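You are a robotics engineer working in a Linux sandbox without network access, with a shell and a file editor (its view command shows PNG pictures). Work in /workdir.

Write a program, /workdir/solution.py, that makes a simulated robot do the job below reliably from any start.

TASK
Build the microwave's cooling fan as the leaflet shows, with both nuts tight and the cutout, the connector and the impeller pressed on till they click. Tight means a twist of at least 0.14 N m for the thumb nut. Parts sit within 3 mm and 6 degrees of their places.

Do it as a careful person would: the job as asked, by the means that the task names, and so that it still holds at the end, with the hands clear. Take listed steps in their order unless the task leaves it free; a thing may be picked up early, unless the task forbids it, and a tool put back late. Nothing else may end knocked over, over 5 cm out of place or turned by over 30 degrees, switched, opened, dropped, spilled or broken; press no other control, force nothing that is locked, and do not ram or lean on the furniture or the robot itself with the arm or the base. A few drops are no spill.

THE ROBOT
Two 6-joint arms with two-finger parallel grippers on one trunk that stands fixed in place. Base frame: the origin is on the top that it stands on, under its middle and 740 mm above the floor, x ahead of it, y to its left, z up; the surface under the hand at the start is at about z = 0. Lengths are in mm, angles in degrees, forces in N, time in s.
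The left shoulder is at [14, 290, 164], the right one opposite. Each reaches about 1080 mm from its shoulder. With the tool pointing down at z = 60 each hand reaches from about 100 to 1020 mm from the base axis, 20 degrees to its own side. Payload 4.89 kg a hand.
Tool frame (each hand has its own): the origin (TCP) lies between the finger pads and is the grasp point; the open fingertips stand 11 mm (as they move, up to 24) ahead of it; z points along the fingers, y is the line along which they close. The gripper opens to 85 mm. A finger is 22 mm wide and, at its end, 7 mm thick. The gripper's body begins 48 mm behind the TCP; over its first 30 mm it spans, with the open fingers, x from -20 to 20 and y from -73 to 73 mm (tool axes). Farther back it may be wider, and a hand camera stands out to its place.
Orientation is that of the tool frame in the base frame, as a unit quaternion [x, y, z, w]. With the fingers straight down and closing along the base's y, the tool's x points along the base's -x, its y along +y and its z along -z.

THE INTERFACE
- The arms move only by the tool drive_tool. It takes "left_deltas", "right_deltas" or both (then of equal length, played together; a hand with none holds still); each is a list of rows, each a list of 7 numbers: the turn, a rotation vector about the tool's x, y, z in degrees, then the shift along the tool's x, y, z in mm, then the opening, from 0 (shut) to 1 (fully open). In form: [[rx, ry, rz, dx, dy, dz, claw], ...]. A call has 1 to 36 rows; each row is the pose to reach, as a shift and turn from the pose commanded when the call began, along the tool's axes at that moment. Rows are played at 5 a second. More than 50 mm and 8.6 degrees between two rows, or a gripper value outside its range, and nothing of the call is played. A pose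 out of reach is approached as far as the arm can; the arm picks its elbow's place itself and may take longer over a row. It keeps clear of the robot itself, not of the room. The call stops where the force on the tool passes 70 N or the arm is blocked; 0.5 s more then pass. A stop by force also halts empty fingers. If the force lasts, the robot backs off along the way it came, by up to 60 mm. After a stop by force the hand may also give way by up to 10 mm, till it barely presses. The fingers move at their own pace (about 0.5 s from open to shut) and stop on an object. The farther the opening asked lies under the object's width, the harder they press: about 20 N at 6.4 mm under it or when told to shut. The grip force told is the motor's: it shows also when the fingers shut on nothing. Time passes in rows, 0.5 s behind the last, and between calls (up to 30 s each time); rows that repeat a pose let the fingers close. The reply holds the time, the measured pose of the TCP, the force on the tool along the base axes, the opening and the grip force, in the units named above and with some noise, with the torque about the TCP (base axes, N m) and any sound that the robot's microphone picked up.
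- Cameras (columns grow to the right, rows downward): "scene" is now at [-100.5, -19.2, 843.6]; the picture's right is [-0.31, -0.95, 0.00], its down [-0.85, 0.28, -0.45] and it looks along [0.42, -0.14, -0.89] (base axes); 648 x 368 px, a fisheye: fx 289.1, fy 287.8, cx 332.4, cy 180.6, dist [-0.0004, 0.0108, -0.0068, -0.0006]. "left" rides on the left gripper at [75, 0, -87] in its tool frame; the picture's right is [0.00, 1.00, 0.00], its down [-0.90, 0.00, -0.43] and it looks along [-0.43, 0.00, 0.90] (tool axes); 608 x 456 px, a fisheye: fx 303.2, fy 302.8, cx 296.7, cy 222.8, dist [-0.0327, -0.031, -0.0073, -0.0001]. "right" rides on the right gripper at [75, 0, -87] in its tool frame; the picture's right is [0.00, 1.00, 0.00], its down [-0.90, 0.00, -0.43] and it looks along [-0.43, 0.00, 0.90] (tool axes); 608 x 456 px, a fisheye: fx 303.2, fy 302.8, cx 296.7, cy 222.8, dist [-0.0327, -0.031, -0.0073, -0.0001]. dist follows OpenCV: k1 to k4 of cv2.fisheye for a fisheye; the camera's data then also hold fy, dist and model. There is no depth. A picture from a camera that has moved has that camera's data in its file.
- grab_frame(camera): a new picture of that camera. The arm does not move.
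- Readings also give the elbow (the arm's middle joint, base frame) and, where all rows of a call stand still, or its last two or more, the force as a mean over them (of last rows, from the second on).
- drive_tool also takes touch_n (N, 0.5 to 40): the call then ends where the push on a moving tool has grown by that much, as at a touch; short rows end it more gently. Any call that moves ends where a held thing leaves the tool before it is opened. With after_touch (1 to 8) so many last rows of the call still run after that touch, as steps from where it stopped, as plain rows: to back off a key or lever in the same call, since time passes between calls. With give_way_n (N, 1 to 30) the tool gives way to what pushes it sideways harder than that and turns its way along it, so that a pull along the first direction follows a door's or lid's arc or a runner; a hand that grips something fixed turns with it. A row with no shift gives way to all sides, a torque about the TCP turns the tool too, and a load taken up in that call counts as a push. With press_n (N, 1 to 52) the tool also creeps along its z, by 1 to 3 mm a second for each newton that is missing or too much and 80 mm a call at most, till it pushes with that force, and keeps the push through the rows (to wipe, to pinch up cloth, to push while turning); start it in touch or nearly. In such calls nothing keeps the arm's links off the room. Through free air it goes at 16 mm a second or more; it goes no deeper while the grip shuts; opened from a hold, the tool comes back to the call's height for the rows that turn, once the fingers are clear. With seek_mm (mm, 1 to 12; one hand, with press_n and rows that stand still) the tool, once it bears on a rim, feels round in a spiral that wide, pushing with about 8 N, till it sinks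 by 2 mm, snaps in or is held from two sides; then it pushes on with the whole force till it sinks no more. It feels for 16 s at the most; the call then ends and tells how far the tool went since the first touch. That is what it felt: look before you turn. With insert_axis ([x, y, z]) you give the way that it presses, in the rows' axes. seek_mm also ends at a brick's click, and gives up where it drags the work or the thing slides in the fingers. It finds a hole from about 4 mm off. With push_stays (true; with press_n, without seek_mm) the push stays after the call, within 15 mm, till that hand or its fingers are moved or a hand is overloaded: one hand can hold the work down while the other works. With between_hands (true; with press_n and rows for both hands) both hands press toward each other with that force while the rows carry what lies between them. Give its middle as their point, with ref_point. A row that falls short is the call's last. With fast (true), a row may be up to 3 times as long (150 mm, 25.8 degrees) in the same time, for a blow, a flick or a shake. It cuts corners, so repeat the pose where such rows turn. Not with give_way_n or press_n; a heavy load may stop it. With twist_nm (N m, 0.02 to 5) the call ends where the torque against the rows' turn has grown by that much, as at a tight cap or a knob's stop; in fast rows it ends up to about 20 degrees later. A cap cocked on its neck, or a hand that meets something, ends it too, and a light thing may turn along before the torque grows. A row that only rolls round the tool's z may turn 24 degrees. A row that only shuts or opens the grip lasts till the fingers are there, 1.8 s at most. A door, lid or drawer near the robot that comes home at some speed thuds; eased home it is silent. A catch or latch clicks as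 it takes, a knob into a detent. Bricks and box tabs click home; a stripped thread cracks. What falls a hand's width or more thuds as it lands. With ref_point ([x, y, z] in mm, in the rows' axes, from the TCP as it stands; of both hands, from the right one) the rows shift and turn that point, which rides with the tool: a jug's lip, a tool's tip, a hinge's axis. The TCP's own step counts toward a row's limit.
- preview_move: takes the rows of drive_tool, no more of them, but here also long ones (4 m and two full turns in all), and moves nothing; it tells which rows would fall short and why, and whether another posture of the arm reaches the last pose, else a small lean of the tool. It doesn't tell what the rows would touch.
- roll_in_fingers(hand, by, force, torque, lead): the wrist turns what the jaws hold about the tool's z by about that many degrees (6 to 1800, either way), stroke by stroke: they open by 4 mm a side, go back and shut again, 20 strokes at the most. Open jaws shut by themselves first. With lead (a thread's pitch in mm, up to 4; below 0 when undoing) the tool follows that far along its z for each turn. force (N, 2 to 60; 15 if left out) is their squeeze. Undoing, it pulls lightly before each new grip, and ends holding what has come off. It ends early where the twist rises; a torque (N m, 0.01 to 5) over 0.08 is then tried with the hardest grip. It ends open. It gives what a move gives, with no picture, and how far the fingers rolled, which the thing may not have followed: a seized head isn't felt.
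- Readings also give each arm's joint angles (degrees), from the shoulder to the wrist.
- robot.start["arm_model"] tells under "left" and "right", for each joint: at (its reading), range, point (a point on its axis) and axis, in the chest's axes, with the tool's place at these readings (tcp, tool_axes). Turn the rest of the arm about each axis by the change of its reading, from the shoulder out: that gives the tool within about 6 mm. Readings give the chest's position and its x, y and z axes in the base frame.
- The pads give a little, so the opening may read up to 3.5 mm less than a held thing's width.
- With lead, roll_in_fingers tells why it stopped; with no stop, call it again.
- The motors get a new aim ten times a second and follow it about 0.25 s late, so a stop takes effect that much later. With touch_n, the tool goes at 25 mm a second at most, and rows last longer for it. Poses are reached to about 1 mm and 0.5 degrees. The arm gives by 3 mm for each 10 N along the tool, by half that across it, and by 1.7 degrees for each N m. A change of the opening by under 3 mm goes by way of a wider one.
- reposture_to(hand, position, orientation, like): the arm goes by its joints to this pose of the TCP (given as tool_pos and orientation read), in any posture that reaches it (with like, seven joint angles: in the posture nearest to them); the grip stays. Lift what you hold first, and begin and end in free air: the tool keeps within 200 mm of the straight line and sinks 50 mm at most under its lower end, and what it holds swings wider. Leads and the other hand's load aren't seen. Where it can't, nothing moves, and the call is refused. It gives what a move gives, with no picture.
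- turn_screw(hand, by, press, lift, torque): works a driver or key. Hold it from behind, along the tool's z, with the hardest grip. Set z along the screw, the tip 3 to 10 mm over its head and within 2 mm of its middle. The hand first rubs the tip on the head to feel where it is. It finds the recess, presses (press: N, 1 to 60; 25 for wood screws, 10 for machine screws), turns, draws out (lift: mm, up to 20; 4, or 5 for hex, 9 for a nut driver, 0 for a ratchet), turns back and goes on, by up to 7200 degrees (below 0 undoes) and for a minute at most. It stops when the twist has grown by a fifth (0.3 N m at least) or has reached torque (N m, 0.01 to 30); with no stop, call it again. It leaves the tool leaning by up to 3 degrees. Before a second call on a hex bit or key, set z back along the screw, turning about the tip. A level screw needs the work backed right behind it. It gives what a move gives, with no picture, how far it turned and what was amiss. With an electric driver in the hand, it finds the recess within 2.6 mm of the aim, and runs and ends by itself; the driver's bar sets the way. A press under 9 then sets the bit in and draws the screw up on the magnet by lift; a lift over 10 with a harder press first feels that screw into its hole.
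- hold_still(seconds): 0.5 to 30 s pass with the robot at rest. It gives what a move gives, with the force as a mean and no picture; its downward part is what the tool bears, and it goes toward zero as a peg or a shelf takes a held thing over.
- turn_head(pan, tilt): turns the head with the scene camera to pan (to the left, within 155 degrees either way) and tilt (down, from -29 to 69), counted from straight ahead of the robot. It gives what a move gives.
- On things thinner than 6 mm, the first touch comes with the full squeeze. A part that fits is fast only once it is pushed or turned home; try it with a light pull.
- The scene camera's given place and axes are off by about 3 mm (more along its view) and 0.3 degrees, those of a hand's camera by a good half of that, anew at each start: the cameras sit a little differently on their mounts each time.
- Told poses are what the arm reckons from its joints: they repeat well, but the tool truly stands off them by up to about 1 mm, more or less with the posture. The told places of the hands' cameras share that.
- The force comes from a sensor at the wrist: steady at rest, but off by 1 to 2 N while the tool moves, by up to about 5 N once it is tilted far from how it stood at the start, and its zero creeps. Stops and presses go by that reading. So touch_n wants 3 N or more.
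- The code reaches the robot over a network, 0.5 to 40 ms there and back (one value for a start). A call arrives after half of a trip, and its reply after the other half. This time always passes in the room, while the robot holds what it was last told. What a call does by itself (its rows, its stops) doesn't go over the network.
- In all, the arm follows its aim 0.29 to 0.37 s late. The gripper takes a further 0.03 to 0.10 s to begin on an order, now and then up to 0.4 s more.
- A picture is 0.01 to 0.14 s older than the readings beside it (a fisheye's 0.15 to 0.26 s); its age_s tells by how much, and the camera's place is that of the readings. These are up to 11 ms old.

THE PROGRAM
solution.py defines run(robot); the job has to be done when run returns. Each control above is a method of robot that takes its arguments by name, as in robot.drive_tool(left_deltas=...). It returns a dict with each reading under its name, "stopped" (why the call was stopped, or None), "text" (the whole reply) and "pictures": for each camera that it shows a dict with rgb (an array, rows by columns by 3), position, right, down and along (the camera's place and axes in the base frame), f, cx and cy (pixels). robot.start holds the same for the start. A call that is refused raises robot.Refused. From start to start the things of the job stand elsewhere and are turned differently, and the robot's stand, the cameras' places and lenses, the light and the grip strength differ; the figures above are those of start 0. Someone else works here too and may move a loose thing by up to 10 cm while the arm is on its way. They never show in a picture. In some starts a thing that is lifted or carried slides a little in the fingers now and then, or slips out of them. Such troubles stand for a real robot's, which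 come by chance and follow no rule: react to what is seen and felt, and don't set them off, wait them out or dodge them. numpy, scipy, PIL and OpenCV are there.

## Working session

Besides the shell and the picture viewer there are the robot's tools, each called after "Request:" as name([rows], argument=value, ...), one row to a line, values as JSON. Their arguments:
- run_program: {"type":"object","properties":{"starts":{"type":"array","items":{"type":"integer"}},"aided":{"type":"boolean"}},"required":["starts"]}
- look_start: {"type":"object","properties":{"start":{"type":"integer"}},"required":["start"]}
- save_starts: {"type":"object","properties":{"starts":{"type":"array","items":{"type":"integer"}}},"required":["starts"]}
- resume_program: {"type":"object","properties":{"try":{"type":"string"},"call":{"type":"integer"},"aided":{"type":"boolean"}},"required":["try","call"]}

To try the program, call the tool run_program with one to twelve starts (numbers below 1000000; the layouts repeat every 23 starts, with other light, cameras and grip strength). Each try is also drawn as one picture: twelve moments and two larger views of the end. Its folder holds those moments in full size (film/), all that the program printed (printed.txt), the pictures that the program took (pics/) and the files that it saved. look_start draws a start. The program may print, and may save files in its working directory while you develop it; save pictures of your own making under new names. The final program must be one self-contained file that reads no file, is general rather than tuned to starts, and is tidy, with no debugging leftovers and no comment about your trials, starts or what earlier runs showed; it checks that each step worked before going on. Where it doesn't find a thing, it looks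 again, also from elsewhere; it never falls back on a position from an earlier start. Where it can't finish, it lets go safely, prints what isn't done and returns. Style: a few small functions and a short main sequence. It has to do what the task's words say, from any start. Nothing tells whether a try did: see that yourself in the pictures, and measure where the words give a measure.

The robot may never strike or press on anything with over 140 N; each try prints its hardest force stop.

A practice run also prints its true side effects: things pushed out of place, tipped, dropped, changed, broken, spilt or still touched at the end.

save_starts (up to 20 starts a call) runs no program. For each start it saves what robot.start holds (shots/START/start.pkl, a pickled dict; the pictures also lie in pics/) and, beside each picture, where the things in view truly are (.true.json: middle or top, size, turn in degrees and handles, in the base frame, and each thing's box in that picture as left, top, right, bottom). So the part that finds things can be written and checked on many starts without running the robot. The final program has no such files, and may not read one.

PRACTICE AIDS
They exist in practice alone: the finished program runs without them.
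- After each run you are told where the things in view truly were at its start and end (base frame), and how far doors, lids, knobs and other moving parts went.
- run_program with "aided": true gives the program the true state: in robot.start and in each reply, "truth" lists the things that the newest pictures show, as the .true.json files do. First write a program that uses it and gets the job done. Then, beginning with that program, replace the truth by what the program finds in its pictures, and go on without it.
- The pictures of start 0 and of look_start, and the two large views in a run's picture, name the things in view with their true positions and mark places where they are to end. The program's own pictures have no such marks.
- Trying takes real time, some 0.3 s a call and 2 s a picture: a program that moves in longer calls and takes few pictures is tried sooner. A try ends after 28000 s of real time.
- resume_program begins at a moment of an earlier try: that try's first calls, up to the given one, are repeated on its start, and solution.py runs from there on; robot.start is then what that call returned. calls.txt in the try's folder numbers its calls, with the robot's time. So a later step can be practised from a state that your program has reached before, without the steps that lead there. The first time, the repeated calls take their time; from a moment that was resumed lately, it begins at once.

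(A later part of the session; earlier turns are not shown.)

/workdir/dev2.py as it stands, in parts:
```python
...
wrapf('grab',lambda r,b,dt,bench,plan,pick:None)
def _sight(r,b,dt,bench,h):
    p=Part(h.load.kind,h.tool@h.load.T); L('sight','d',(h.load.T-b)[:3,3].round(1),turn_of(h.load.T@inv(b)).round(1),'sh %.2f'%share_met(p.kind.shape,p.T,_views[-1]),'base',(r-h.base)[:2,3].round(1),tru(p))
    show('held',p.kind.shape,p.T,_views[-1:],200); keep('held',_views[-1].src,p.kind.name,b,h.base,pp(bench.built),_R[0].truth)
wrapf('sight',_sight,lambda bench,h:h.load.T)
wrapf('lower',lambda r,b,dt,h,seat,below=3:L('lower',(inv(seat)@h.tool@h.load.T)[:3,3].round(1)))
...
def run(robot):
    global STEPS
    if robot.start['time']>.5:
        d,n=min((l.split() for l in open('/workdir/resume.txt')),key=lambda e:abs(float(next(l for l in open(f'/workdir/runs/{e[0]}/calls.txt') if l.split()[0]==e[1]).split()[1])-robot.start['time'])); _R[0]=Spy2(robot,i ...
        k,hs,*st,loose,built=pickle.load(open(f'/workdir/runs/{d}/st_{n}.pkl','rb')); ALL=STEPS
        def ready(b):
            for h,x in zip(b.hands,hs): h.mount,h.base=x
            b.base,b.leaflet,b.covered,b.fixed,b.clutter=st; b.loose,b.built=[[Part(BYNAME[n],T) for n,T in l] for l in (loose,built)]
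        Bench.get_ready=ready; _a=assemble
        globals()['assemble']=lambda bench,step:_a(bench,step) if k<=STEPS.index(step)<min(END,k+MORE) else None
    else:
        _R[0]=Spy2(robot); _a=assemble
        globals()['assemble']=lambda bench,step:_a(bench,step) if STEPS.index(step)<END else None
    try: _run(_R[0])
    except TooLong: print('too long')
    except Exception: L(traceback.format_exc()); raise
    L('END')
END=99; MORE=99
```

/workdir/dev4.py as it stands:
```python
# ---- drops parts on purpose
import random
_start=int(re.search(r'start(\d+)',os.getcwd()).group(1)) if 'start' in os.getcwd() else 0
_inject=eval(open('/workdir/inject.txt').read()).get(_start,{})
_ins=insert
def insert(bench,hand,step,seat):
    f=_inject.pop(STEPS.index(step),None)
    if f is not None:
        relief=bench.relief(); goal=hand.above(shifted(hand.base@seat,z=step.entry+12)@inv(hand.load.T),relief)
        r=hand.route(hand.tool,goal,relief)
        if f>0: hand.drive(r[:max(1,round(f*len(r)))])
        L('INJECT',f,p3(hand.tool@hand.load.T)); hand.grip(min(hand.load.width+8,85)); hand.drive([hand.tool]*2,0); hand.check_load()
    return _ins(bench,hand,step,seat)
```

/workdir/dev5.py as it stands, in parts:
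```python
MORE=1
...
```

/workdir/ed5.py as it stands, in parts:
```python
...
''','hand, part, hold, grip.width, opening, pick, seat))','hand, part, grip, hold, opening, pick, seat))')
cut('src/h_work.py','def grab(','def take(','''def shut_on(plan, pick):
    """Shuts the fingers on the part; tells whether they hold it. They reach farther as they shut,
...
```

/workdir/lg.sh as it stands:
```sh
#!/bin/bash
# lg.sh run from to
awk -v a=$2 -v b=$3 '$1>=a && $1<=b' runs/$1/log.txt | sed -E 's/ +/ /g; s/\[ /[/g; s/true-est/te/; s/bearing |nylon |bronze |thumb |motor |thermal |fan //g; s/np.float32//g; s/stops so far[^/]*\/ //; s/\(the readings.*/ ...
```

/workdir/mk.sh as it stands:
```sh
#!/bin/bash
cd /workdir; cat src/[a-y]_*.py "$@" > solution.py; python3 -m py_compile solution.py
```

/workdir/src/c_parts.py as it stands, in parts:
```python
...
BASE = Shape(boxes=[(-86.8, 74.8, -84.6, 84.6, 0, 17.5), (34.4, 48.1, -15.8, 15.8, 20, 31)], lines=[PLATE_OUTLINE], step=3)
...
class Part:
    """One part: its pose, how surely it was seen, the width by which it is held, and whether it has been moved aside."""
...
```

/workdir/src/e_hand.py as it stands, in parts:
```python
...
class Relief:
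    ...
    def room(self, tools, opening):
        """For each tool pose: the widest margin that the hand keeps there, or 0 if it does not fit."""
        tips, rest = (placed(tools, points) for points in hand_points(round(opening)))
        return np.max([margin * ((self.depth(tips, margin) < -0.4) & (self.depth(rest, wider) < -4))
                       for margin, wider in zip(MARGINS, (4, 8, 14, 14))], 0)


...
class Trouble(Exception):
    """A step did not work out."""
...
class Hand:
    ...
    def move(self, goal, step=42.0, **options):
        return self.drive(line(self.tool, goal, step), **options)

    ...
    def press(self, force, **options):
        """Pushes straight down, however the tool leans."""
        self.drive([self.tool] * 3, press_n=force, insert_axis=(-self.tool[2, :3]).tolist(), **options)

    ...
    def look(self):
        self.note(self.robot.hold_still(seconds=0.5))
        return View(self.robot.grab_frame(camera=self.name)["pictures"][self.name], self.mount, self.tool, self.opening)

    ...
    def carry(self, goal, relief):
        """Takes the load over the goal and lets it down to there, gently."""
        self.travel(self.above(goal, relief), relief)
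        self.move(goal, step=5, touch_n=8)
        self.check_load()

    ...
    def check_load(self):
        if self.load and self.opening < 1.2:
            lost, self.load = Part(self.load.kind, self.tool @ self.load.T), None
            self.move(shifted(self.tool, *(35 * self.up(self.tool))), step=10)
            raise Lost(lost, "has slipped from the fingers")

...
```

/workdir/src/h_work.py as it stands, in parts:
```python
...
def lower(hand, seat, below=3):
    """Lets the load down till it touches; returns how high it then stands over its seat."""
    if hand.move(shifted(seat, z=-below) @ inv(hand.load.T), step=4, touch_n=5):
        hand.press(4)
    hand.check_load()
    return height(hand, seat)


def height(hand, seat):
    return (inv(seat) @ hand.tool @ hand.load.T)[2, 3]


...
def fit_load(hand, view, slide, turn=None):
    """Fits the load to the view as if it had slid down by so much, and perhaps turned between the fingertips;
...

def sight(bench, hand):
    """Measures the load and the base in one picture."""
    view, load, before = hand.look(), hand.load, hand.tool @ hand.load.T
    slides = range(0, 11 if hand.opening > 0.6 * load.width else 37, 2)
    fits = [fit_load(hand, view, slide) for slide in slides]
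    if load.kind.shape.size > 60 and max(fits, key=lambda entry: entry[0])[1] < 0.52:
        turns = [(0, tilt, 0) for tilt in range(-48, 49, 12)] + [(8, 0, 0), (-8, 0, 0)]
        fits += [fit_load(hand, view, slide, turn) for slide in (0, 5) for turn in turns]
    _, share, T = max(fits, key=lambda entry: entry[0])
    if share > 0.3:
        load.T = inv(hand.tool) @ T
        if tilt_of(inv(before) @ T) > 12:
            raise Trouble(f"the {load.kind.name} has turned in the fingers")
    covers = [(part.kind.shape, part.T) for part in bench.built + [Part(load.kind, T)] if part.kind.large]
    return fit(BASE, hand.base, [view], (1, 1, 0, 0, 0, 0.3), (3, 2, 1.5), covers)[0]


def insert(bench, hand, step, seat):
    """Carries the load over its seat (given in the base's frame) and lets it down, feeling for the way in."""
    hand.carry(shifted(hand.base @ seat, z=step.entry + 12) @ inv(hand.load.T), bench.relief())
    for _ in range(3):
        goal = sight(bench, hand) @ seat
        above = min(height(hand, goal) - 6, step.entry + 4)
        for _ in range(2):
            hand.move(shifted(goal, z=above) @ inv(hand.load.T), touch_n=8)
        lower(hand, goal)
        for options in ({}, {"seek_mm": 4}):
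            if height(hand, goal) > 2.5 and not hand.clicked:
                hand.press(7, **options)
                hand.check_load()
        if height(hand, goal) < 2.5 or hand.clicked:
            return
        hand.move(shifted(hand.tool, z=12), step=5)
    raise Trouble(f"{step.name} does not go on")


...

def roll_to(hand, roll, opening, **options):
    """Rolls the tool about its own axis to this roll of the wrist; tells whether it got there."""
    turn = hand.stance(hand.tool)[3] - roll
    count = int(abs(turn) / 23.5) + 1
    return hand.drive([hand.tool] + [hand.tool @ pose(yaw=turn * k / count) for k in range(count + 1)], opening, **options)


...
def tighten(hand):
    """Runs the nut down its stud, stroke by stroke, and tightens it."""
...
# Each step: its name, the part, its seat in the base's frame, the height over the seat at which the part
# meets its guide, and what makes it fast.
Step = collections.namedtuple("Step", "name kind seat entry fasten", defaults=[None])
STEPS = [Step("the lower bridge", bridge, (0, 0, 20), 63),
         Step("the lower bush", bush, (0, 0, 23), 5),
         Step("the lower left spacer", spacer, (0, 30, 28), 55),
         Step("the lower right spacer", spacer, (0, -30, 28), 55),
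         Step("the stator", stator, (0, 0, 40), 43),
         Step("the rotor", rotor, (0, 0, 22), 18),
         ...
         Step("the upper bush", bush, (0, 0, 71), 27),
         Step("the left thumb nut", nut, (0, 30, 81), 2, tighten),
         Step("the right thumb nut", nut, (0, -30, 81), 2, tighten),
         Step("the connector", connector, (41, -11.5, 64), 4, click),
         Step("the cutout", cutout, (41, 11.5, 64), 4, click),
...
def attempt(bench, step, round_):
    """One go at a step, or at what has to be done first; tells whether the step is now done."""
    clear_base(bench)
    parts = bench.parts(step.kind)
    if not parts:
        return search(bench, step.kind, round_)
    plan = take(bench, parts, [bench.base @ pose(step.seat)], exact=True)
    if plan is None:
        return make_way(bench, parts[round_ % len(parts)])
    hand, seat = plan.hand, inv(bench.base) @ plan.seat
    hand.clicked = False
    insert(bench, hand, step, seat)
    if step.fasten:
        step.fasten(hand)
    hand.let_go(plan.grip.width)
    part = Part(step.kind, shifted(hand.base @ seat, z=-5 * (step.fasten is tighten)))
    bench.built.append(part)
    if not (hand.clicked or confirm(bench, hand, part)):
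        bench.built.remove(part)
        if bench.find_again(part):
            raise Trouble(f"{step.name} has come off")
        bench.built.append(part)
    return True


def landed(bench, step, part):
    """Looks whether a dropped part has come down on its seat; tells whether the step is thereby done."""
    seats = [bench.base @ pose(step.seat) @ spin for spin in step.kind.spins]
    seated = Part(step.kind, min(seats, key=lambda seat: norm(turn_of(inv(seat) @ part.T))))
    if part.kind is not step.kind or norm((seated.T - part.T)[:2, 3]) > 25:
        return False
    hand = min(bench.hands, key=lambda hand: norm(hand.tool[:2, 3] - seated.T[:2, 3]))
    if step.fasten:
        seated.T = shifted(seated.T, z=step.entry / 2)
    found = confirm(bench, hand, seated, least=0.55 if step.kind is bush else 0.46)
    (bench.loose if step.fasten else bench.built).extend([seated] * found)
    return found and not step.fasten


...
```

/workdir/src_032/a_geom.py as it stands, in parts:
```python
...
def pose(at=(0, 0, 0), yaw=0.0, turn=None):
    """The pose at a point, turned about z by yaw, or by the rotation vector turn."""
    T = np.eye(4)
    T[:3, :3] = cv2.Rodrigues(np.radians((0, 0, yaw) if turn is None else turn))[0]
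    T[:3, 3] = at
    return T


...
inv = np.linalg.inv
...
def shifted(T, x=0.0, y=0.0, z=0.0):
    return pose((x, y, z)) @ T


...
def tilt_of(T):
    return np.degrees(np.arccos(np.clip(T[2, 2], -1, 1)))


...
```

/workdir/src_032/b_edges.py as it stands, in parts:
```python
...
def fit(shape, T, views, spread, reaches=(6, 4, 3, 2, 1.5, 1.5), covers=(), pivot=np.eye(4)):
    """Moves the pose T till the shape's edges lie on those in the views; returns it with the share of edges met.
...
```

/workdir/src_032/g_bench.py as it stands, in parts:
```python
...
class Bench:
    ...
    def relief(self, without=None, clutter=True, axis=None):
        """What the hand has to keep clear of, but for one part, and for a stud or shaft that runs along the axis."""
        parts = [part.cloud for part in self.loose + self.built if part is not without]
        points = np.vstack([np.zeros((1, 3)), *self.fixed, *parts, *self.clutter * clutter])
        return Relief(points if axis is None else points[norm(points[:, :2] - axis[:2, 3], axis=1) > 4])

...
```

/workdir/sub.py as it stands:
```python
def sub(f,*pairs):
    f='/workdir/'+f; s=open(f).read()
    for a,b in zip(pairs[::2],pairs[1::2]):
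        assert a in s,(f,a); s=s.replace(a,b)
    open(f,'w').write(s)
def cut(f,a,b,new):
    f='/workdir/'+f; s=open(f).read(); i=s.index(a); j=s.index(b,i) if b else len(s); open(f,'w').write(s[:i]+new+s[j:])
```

Request:
resume_program(try="032_start66", call=462, aided=true)

```text
start 66: the program ran to its end; ended at 1502 s after 295 calls; force stops 0; side effects: none; picture: runs/033_start66/film.png
truly, at the start (base frame, mm): stator middle [416.0, -142.0, 22.0], turned 99.0 degrees; rotor middle [209.0, 163.0, 38.0], turned 110.0 degrees; bearing bridge middle [299.0, 40.0, 4.0], turned 95.0 degrees; bronze bush middle [473.0, 105.0, 6.0], turned -85.0 degrees; bearing bridge middle [237.0, 282.0, 4.0], turned 120.0 degrees; bronze bush middle [133.0, -11.0, 6.0], turned -14.0 degrees; nylon spacer middle [480.0, -86.0, 6.0], turned -115.0 degrees; nylon spacer middle [383.0, -170.0, 6.0], turned -18.0 degrees; nylon spacer middle [138.0, 90.0, 6.0], turned 95.0 degrees; fan shroud middle [322.0, -556.0, 52.0], turned 92.0 degrees; thumb nut middle [214.0, 43.0, 8.0], turned 137.0 degrees; thumb nut middle [157.0, -276.0, 8.0], turned -135.0 degrees; thermal cutout middle [176.0, -434.0, 9.0], turned -64.0 degrees; motor connector middle [256.0, -366.0, 9.0], turned -155.0 degrees; impeller middle [190.0, -130.0, 21.0], turned -22.0 degrees; leaflet middle [645.0, 3.0, 133.0], turned -92.0 degrees
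truly, at the end (base frame, mm): stator middle [312.0, -120.0, 50.0], turned -91.0 degrees; rotor middle [294.0, -120.0, 60.0], turned 110.0 degrees; bearing bridge middle [295.0, -120.0, 24.0], turned 90.0 degrees; bronze bush middle [294.0, -119.0, 77.0], turned -90.0 degrees; bearing bridge middle [295.0, -120.0, 72.0], turned -90.0 degrees; nylon spacer middle [295.0, -90.0, 34.0], turned 102.0 degrees; fan shroud middle [322.0, -556.0, 52.0], turned 92.0 degrees; thumb nut middle [295.0, -90.0, 83.0], turned 92.0 degrees; thumb nut middle [295.0, -150.0, 83.0], turned 150.0 degrees; thermal cutout middle [176.0, -434.0, 9.0], turned -64.0 degrees; motor connector middle [275.0, -351.0, 7.0], turned -102.0 degrees; impeller middle [190.0, -130.0, 21.0], turned -22.0 degrees; motor lead middle [320.0, -286.0, 17.0]; motor rest middle [388.0, 115.0, 13.0], turned -90.0 degrees; peg stand middle [325.0, -395.0, 11.0], turned -90.0 degrees
too long
```

```bash
cd /workdir; ./lg.sh 033_start66 0 2000 170 | head -50; ls runs/033_start66/fits | head -20; python3 -c "
import cv2,glob,numpy as np
f=sorted(glob.glob('runs/033_start66/fits/side*.png'),key=lambda s:int(s.split('side')[1][:-4]))[:8]
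ims=[cv2.resize(cv2.imread(x),None,fx=.6,fy=.6,interpolation=cv2.INTER_AREA) for x in f]
while len(ims)%3: ims.append(0*ims[0])
cv2.imwrite('v/w.png',np.vstack([np.hstack(ims[i:i+3]) for i in range(0,len(ims),3)]))"
```

```text
 462 863 ===== the connector
 465 863 PV {"r:robot's body": 2}
 465 863 plan 0s connector 23.5 right w 13 33 [262.7 -369.4 33.6] y-40 t30.0 | [341.3 -132.2 97.6] y-0 t30.0
 472 873 seen connector [257.2 -365.3 0. ] y-66 t0.0 d [-0.8 0.1 -0. ] sh 0.74 0.67 te [-1.2 -0.7 0.4] tilt 0 dyaw 1
 475 878 shut 13.2 [261.5 -369.5 34.1] y-41 t30.1
 480 884 sight d [-1.6 1.1 5.1] [0. -0.5 0. ] sh 0.70 base [0.1 0.2] te [3.2 -0.9 5.9] tilt 4 dyaw -1
 486 895 via (0, 0, 90) [0.0, -4.0, -2.9]
 493 900 sight d [1.3 -0.1 -0.1] [-0. -0.5 -0.3] sh 0.52 base [0. 0.] te [4.1 -1.4 5.9] tilt 4 dyaw -1
 499 907 via (0, 45, 70) [-0.3, -4.3, -3.0]
 506 912 sight d [0.6 -0.2 -0. ] [-0. -0.2 0.5] sh 0.60 base [0.1 -0.2] te [4.1 -1.1 4.6] tilt 5 dyaw -1
 512 919 via (60, 0, 30) [-0.6, -2.3, -0.9]
 519 924 sight d [1.2 -0.1 0. ] [0. 0.2 0.1] sh 0.39 base [0.1 0. ] te [5.9 -0.6 4.8] tilt 5 dyaw 0
 528 934 sight d [1.7 0.3 0.1] [-0. 0.4 0.3] sh 0.62 base [-0. -0.] te [6.9 -1.3 3.2] tilt 4 dyaw 0
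 531 938 lower [0.3 0. 2. ]
 532 939 press 15 [0.8 0. -0.6] [-2.3, -2.7, 15.9] None
 533 940 press 22 [0.7 0.4 -0.2] [-1.6, -4.0, 21.9] None
 534 942 press 26 [0.5 0. -0.2] [-0.9, -2.7, 24.8] None
 534 942 TROUBLE the connector has not clicked
 538 948 lower [0.7 -0.5 0.4]
 550 964 near [254. -361. 5.] [('connector', '[270.3 -352.5 4.6] y-18 t53.3', 1.36, 'te [-0.7 0.2 0.3] tilt 54 dyaw 4')] TRUTH []
 550 964 setdown connector [270.3 -352.5 4.6] y-18 t53.3
 550 964 plan 0s none
 550 964 plan 0s none
 550 964 plan 0s none
 550 964 TROUBLE a connector cannot be reached
 559 999 near [269. -359. 10.] [('connector#2', '[268.2 -362.8 4.7] y-13 t33.6', 1.37, 'te [-1. 0.1 -0.3] tilt 54 dyaw -1')] TRUTH []
 559 999 plan 0s none
 559 999 plan 0s none
 559 999 plan 0s none
 559 999 TROUBLE a connector cannot be reached
 568 1036 near [269. -359. 10.] [('connector#0', '[269.8 -355.8 0. ] y-15 t0.0', 1.34, 'te [-1.8 -3.2 1. ] tilt 54 dyaw 1')] TRUTH []
 568 1036 plan 0s none
 569 1036 plan 0s connector#0 29.1 right w 13 26 [288.7 -360.9 24.7] y-15 t60.0 | [386.4 -312.2 34.2] y-30 t30.0
 576 1070 seen connector#3 [265.3 -359.2 -0. ] y-41 t0.0 d [-4.5 -3.4 -0. ] sh 0.34 0.44 te [2.7 0.2 3.3] tilt 54 dyaw 27
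 576 1070 TROUBLE a connector lies otherwise than it seemed
 616 1135 stock 27s impeller(190,-129,1,t17|1.27) shroud(317,-556,-1,t0|1.47) cutout(177,-434,0,t0|1.54) connector(269,-359,3,t31|1.43) MISSING []
 616 1135 plan 0s none
 616 1135 plan 0s none
 616 1135 plan 0s none
 616 1135 TROUBLE a connector cannot be reached
 625 1176 near [269. -359. 9.] [('connector#2', '[267.6 -362.6 4.2] y-12 t34.9', 1.37, 'te [-0.8 0. 0.3] tilt 54 dyaw -2')] TRUTH []
 625 1176 plan 0s none
 625 1176 plan 0s none
 625 1176 plan 0s none
 625 1176 TROUBLE a connector cannot be reached
 634 1212 near [269. -359. 10.] [('connector#0', '[269.6 -356. -0. ] y-19 t0.0', 1.36, 'te [-1.6 -3. 1. ] tilt 54 dyaw 5')] TRUTH []
 634 1212 plan 0s none
 635 1212 plan 0s connector#0 24.5 right w 13 26 [283.1 -360.6 28. ] y-19 t45.0 | [400. -339. 28.9] y90 t45.0
 642 1245 seen connector#2 [267.2 -362.8 4.5] y-14 t36.2 d [-2.4 -6.8 4.5] sh 0.73 0.77 te [-0.2 -0. 0.1] tilt 54 dyaw -0
 642 1245 TROUBLE a connector lies otherwise than it seemed
001_seen.png
002_held.png
005_held.png
008_held.png
011_held.png
013_held.png
014_seen.png
015_seen.png
016_seen.png
017_seen.png
side10.png
side12.png
side3.png
side4.png
side6.png
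side7.png
side9.png
```

View /workdir/v/w.png

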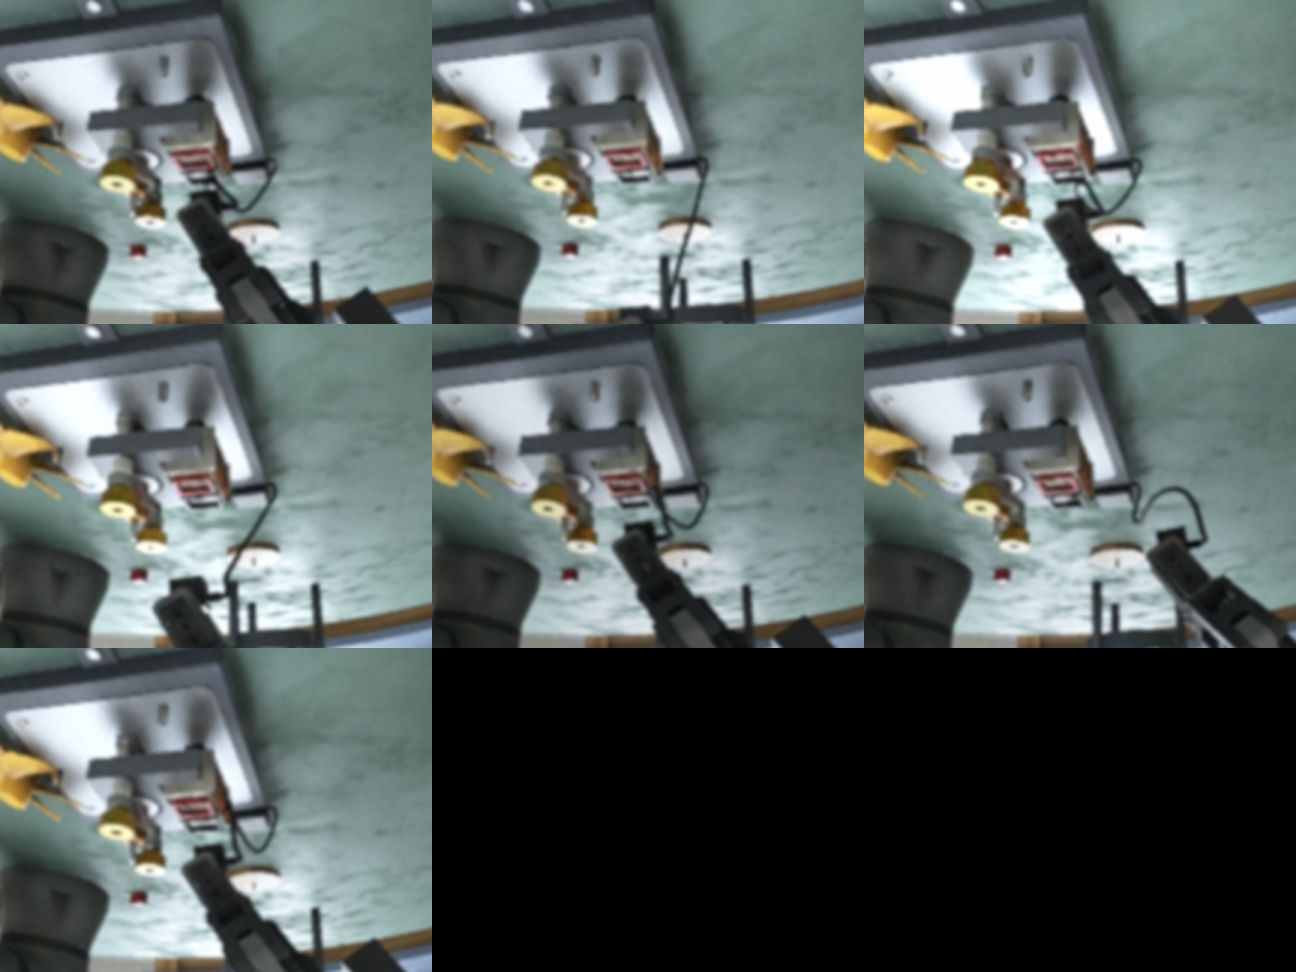

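```bash
cd /workdir; cat > ed6.py <<'E'
from sub import *
cut('src/h_work.py','def sight(','def roll_to(','''def sight(bench, hand, with_load):
    """Measures the base in a picture, and the load too if asked; returns the pose of the base."""
    view, load, before = hand.look(), hand.load, hand.tool @ hand.load.T
    slides = range(0, 11 if hand.opening > 0.6 * load.width else 37, 2)
    fits = [fit_load(hand, view, slide) for slide in slides]
    if load.kind.shape.size > 60 and max(fits, key=lambda entry: entry[0])[1] < 0.52:
        turns = [(0, tilt, 0) for tilt in range(-48, 49, 12)] + [(8, 0, 0), (-8, 0, 0)]
        fits += [fit_load(hand, view, slide, turn) for slide in (0, 5) for turn in turns]
    _, share, T = max(fits, key=lambda entry: entry[0])
    if with_load and share > 0.3:
        load.T = inv(hand.tool) @ T
        if tilt_of(inv(before) @ T) > 12:
            raise Trouble(f"the {load.kind.name} has turned in the fingers")
    covers = [(part.kind.shape, part.T) for part in bench.built + [Part(load.kind, T)] if part.kind.large]
    return fit(BASE, hand.base, [view], (1, 1, 0, 0, 0, 0.3), (3, 2, 1.5), covers)[0]


def bring(hand, T, relief):
    """Brings the load to the pose T. The connector comes in level from beyond the coil, so that its lead trails behind."""
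    goal, beyond = (T @ pose((x, 0, 0)) @ inv(hand.load.T) for x in (0, 55))
    if hand.load.kind is connector and relief.room([beyond], hand.opening)[0]:
        hand.carry(beyond, relief)
        hand.move(goal, step=10, touch_n=8)
    else:
        hand.carry(goal, relief)


def feel_in(hand, step, goal):
    """Lets the load down on its seat, feeling for the way in; tells whether it is home."""
    above = min(height(hand, goal) - 6, step.entry + 4)
    for _ in range(2):
        hand.move(shifted(goal, z=above) @ inv(hand.load.T), touch_n=8)
    lower(hand, goal)
    for force, options in ((7, {}), (15 if step.clicks else 7, {"seek_mm": 4})):
        if height(hand, goal) > 2.5 and not hand.clicked:
            hand.press(force, **options)
            hand.check_load()
    for force in (15, 22, 26) if step.clicks else ():
        if height(hand, goal) < 2.5 and not hand.clicked:
            hand.press(force)
    return hand.clicked if step.clicks else height(hand, goal) < 2.5


def insert(bench, hand, step, seat):
    """Puts the load on its seat (given in the base's frame). Where it does not go on as it is seen, the hand goes by
    how it was grasped."""
    grasped, hand.clicked = hand.load.T, False
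    for go in range(4):
        hand.load.T = grasped
        if go == 0 or step.kind is connector:
            bring(hand, shifted(hand.base @ seat, z=step.entry + 12), bench.relief())
        if feel_in(hand, step, sight(bench, hand, with_load=go != 1) @ seat):
            return
        hand.move(shifted(hand.tool, z=12), step=5)
    raise Trouble(f"{step.name} does not go on")


''')
sub('src/h_work.py','''meets its guide, and what makes it fast.
Step = collections.namedtuple("Step", "name kind seat entry fasten", defaults=[None])''','''meets its guide, and whether it is pressed on till it clicks.
Step = collections.namedtuple("Step", "name kind seat entry clicks", defaults=[False])''',
', 2, tighten)',', 2)',', click)',', clicks=True)','''    hand.clicked = False
    insert(bench, hand, step, seat)
    if step.fasten:
        step.fasten(hand)
''','''    insert(bench, hand, step, seat)
    if step.kind is nut:
        tighten(hand)
''','(step.fasten is tighten)','(step.kind is nut)','if not (hand.clicked or confirm','if not (step.clicks or confirm',
'''    if step.fasten:
        seated.T''','''    unfinished = step.clicks or step.kind is nut
    if unfinished:
        seated.T''','''(bench.loose if step.fasten else bench.built).extend([seated] * found)
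    return found and not step.fasten''','''(bench.loose if unfinished else bench.built).extend([seated] * found)
    return found and not unfinished''')
sub('dev2.py','def _sight(r,b,dt,bench,h):','def _sight(r,b,dt,bench,h,with_load):',"_sight,lambda bench,h:h.load.T)","_sight,lambda bench,h,with_load:h.load.T)",
"ALL=STEPS","globals()['LIMIT']=robot.start['time']+SPAN","END=99; MORE=99","END=99; MORE=99; SPAN=200")
E
python3 ed6.py; grep -n "fasten" src/*.py dev2.py dev4.py; echo "MORE=1; SPAN=150" > dev5.py; ./mk.sh dev.py dev2.py dev5.py; for s in 94 98 99 100 101 104 106; do ./lg.sh 032_start$s 0 2000 100 | sed -n '/== the impeller/,/== the shroud/p' | grep -E "lower|press" | head -4; done
```

```text
 533 936 lower [0.1 -0.5 0.8]
 555 971 lower [0.1 0.1 0. ]
 468 802 lower [0.7 0.3 -0. ]
 617 1032 lower [-0.2 0.3 1.3]
 519 901 lower [0.2 0.1 0.3]
 529 966 lower [0.2 0.4 0.3]
 528 911 lower [-0.2 -0. 0.2]
 481 833 lower [0.5 0.3 -0.3]
```

Request:
resume_program(try="032_start66", call=462, aided=true)

```text
start 66: the program ran to its end; ended at 918 s after 39 calls; force stops 0; side effects: none; picture: runs/034_start66/film.png
truly, at the start (base frame, mm): stator middle [416.0, -142.0, 22.0], turned 99.0 degrees; rotor middle [209.0, 163.0, 38.0], turned 110.0 degrees; bearing bridge middle [299.0, 40.0, 4.0], turned 95.0 degrees; bronze bush middle [473.0, 105.0, 6.0], turned -85.0 degrees; bearing bridge middle [237.0, 282.0, 4.0], turned 120.0 degrees; bronze bush middle [133.0, -11.0, 6.0], turned -14.0 degrees; nylon spacer middle [480.0, -86.0, 6.0], turned -115.0 degrees; nylon spacer middle [383.0, -170.0, 6.0], turned -18.0 degrees; nylon spacer middle [138.0, 90.0, 6.0], turned 95.0 degrees; fan shroud middle [322.0, -556.0,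 52.0], turned 92.0 degrees; thumb nut middle [214.0, 43.0, 8.0], turned 137.0 degrees; thumb nut middle [157.0, -276.0, 8.0], turned -135.0 degrees; thermal cutout middle [176.0, -434.0, 9.0], turned -64.0 degrees; motor connector middle [256.0, -366.0, 9.0], turned -155.0 degrees; impeller middle [190.0, -130.0, 21.0], turned -22.0 degrees; leaflet middle [645.0, 3.0, 133.0], turned -92.0 degrees
truly, at the end (base frame, mm): stator middle [312.0, -120.0, 50.0], turned -91.0 degrees; bearing bridge middle [295.0, -120.0, 72.0], turned -90.0 degrees; fan shroud middle [322.0, -556.0, 52.0], turned 92.0 degrees; thumb nut middle [295.0, -150.0, 83.0], turned 150.0 degrees; thermal cutout middle [176.0, -434.0, 9.0], turned -64.0 degrees; impeller middle [190.0, -130.0, 21.0], turned -22.0 degrees
```

```bash
cd /workdir; ./lg.sh 034_start66 0 2000 170 | head -40
```

```text
 462 863 ===== the connector
 465 863 PV {"r:robot's body": 2}
 465 863 plan 0s connector 23.5 right w 13 33 [262.7 -369.4 33.6] y-40 t30.0 | [341.3 -132.2 97.6] y-0 t30.0
 472 873 seen connector [257.4 -365.2 -0. ] y-65 t0.0 d [-0.7 0.3 -0. ] sh 0.75 0.63 te [-1.4 -0.8 0.4] tilt 0 dyaw 0
 475 878 shut 13.2 [262.7 -368.7 33.7] y-41 t29.9
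 481 887 sight d [-2.7 -0.3 5.1] [0. -0.4 0.2] sh 0.39 base [0. 0.1] te [1.4 0.7 6.6] tilt 4 dyaw 0
 484 890 lower [-0.1 1.2 0.5]
 485 891 press 15 [-1.5 1.2 -1.6] [-9.0, 2.6, 14.5] None
 486 892 press 22 [-0.5 0.1 -0.6] [-11.3, 4.0, 21.9] None
 487 894 press 26 [0.1 -0.2 -0.1] [-11.7, 3.3, 26.2] None
 493 901 sight d [0. 0. 0.] [0. -0. 0.] sh 0.11 base [0.4 0. ] te [1.2 -0.1 1.4] tilt 4 dyaw -0
 496 904 lower [0.6 -0.6 3.7]
 497 906 press 7 [0. 0.4 -0.3] [-1.6, -3.0, 6.2] None
 498 911 > the right went: [-2.8, 0.0, -4.6] / heard: snap / stopped in row 3 (right hand): sank
 498 911 press 15 [-2.7 -0.2 -4.3] [0.7, -1.4, 0.6] snap
 501 918 END
```

```bash
cd /workdir; cat dev4.py inject.txt; grep -h -B3 "slipped from" runs/0{27,28,30,31,32}_start*/log.txt | grep -E "left the tool|slipped" | cut -c1-110 | head -50
```

```text
# ---- drops parts on purpose
import random
_start=int(re.search(r'start(\d+)',os.getcwd()).group(1)) if 'start' in os.getcwd() else 0
_inject=eval(open('/workdir/inject.txt').read()).get(_start,{})
_ins=insert
def insert(bench,hand,step,seat):
    f=_inject.pop(STEPS.index(step),None)
    if f is not None:
        relief=bench.relief(); goal=hand.above(shifted(hand.base@seat,z=step.entry+12)@inv(hand.load.T),relief)
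        r=hand.route(hand.tool,goal,relief)
        if f>0: hand.drive(r[:max(1,round(f*len(r)))])
        L('INJECT',f,p3(hand.tool@hand.load.T)); hand.grip(min(hand.load.width+8,85)); hand.drive([hand.tool]*2,0); hand.check_load()
    return _ins(bench,hand,step,seat)
{24:{1:.5,4:0,8:.4,12:0},27:{2:1,5:0,10:.5,14:0},28:{0:.9,6:.8,13:.5,15:0},30:{3:.6,5:.4,9:.85,11:0},68:{4:.3,10:.9,12:.5,14:.4}}
  72   151    > stopped in row 18 (left hand): the held thing left the tool
  72   151 TROUBLE a impeller has slipped from the fingers
  95   188 TROUBLE a bearing bridge has slipped from the fingers
 142   289    > stopped in row 7 (right hand): the held thing left the tool
 142   289 TROUBLE a bearing bridge has slipped from the fingers
 340   570 TROUBLE a thumb nut has slipped from the fingers
 412   725    > stopped in row 8 (right hand): the held thing left the tool
 412   725 TROUBLE a thumb nut has slipped from the fingers
 186   320 TROUBLE a rotor has slipped from the fingers
 432   755    > stopped in row 9 (right hand): the held thing left the tool
 433   757 TROUBLE a thumb nut has slipped from the fingers
 512   883    > stopped in row 8 (right hand): the held thing left the tool
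 513   884 TROUBLE a thumb nut has slipped from the fingers
 104   199 TROUBLE a bronze bush has slipped from the fingers
 429   681 TROUBLE a bearing bridge has slipped from the fingers
 170   284 TROUBLE a nylon spacer has slipped from the fingers
  81   173 TROUBLE a bearing bridge has slipped from the fingers
 287   525 TROUBLE a nylon spacer has slipped from the fingers
 637  1154 TROUBLE a thermal cutout has slipped from the fingers
 733  1284 TROUBLE a fan shroud has slipped from the fingers
 151   272 TROUBLE a nylon spacer has slipped from the fingers
 181   339 TROUBLE a stator has slipped from the fingers
 348   591 TROUBLE a thumb nut has slipped from the fingers
 528   964    > stopped in row 9 (right hand): the held thing left the tool
 529   966 TROUBLE a thermal cutout has slipped from the fingers
 287   456    > stopped in row 3 (left hand): the held thing left the tool
 288   458 TROUBLE a bearing bridge has slipped from the fingers
 241   398    > stopped in row 12 (left hand): the held thing left the tool
 242   399 TROUBLE a rotor has slipped from the fingers
 351   561    > stopped in row 3 (right hand): the held thing left the tool
 351   561 TROUBLE a thumb nut has slipped from the fingers
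```

```bash
cd /workdir; echo '{105:{5:.5,12:.5},107:{4:.5,10:.7},108:{3:.9,14:.6},109:{8:.8,13:.4},110:{1:.6,15:.5},113:{12:0,11:.3},114:{5:0,9:.9}}' > inject.txt; ./mk.sh dev.py dev2.py dev4.py
```

```text
(no output)
```

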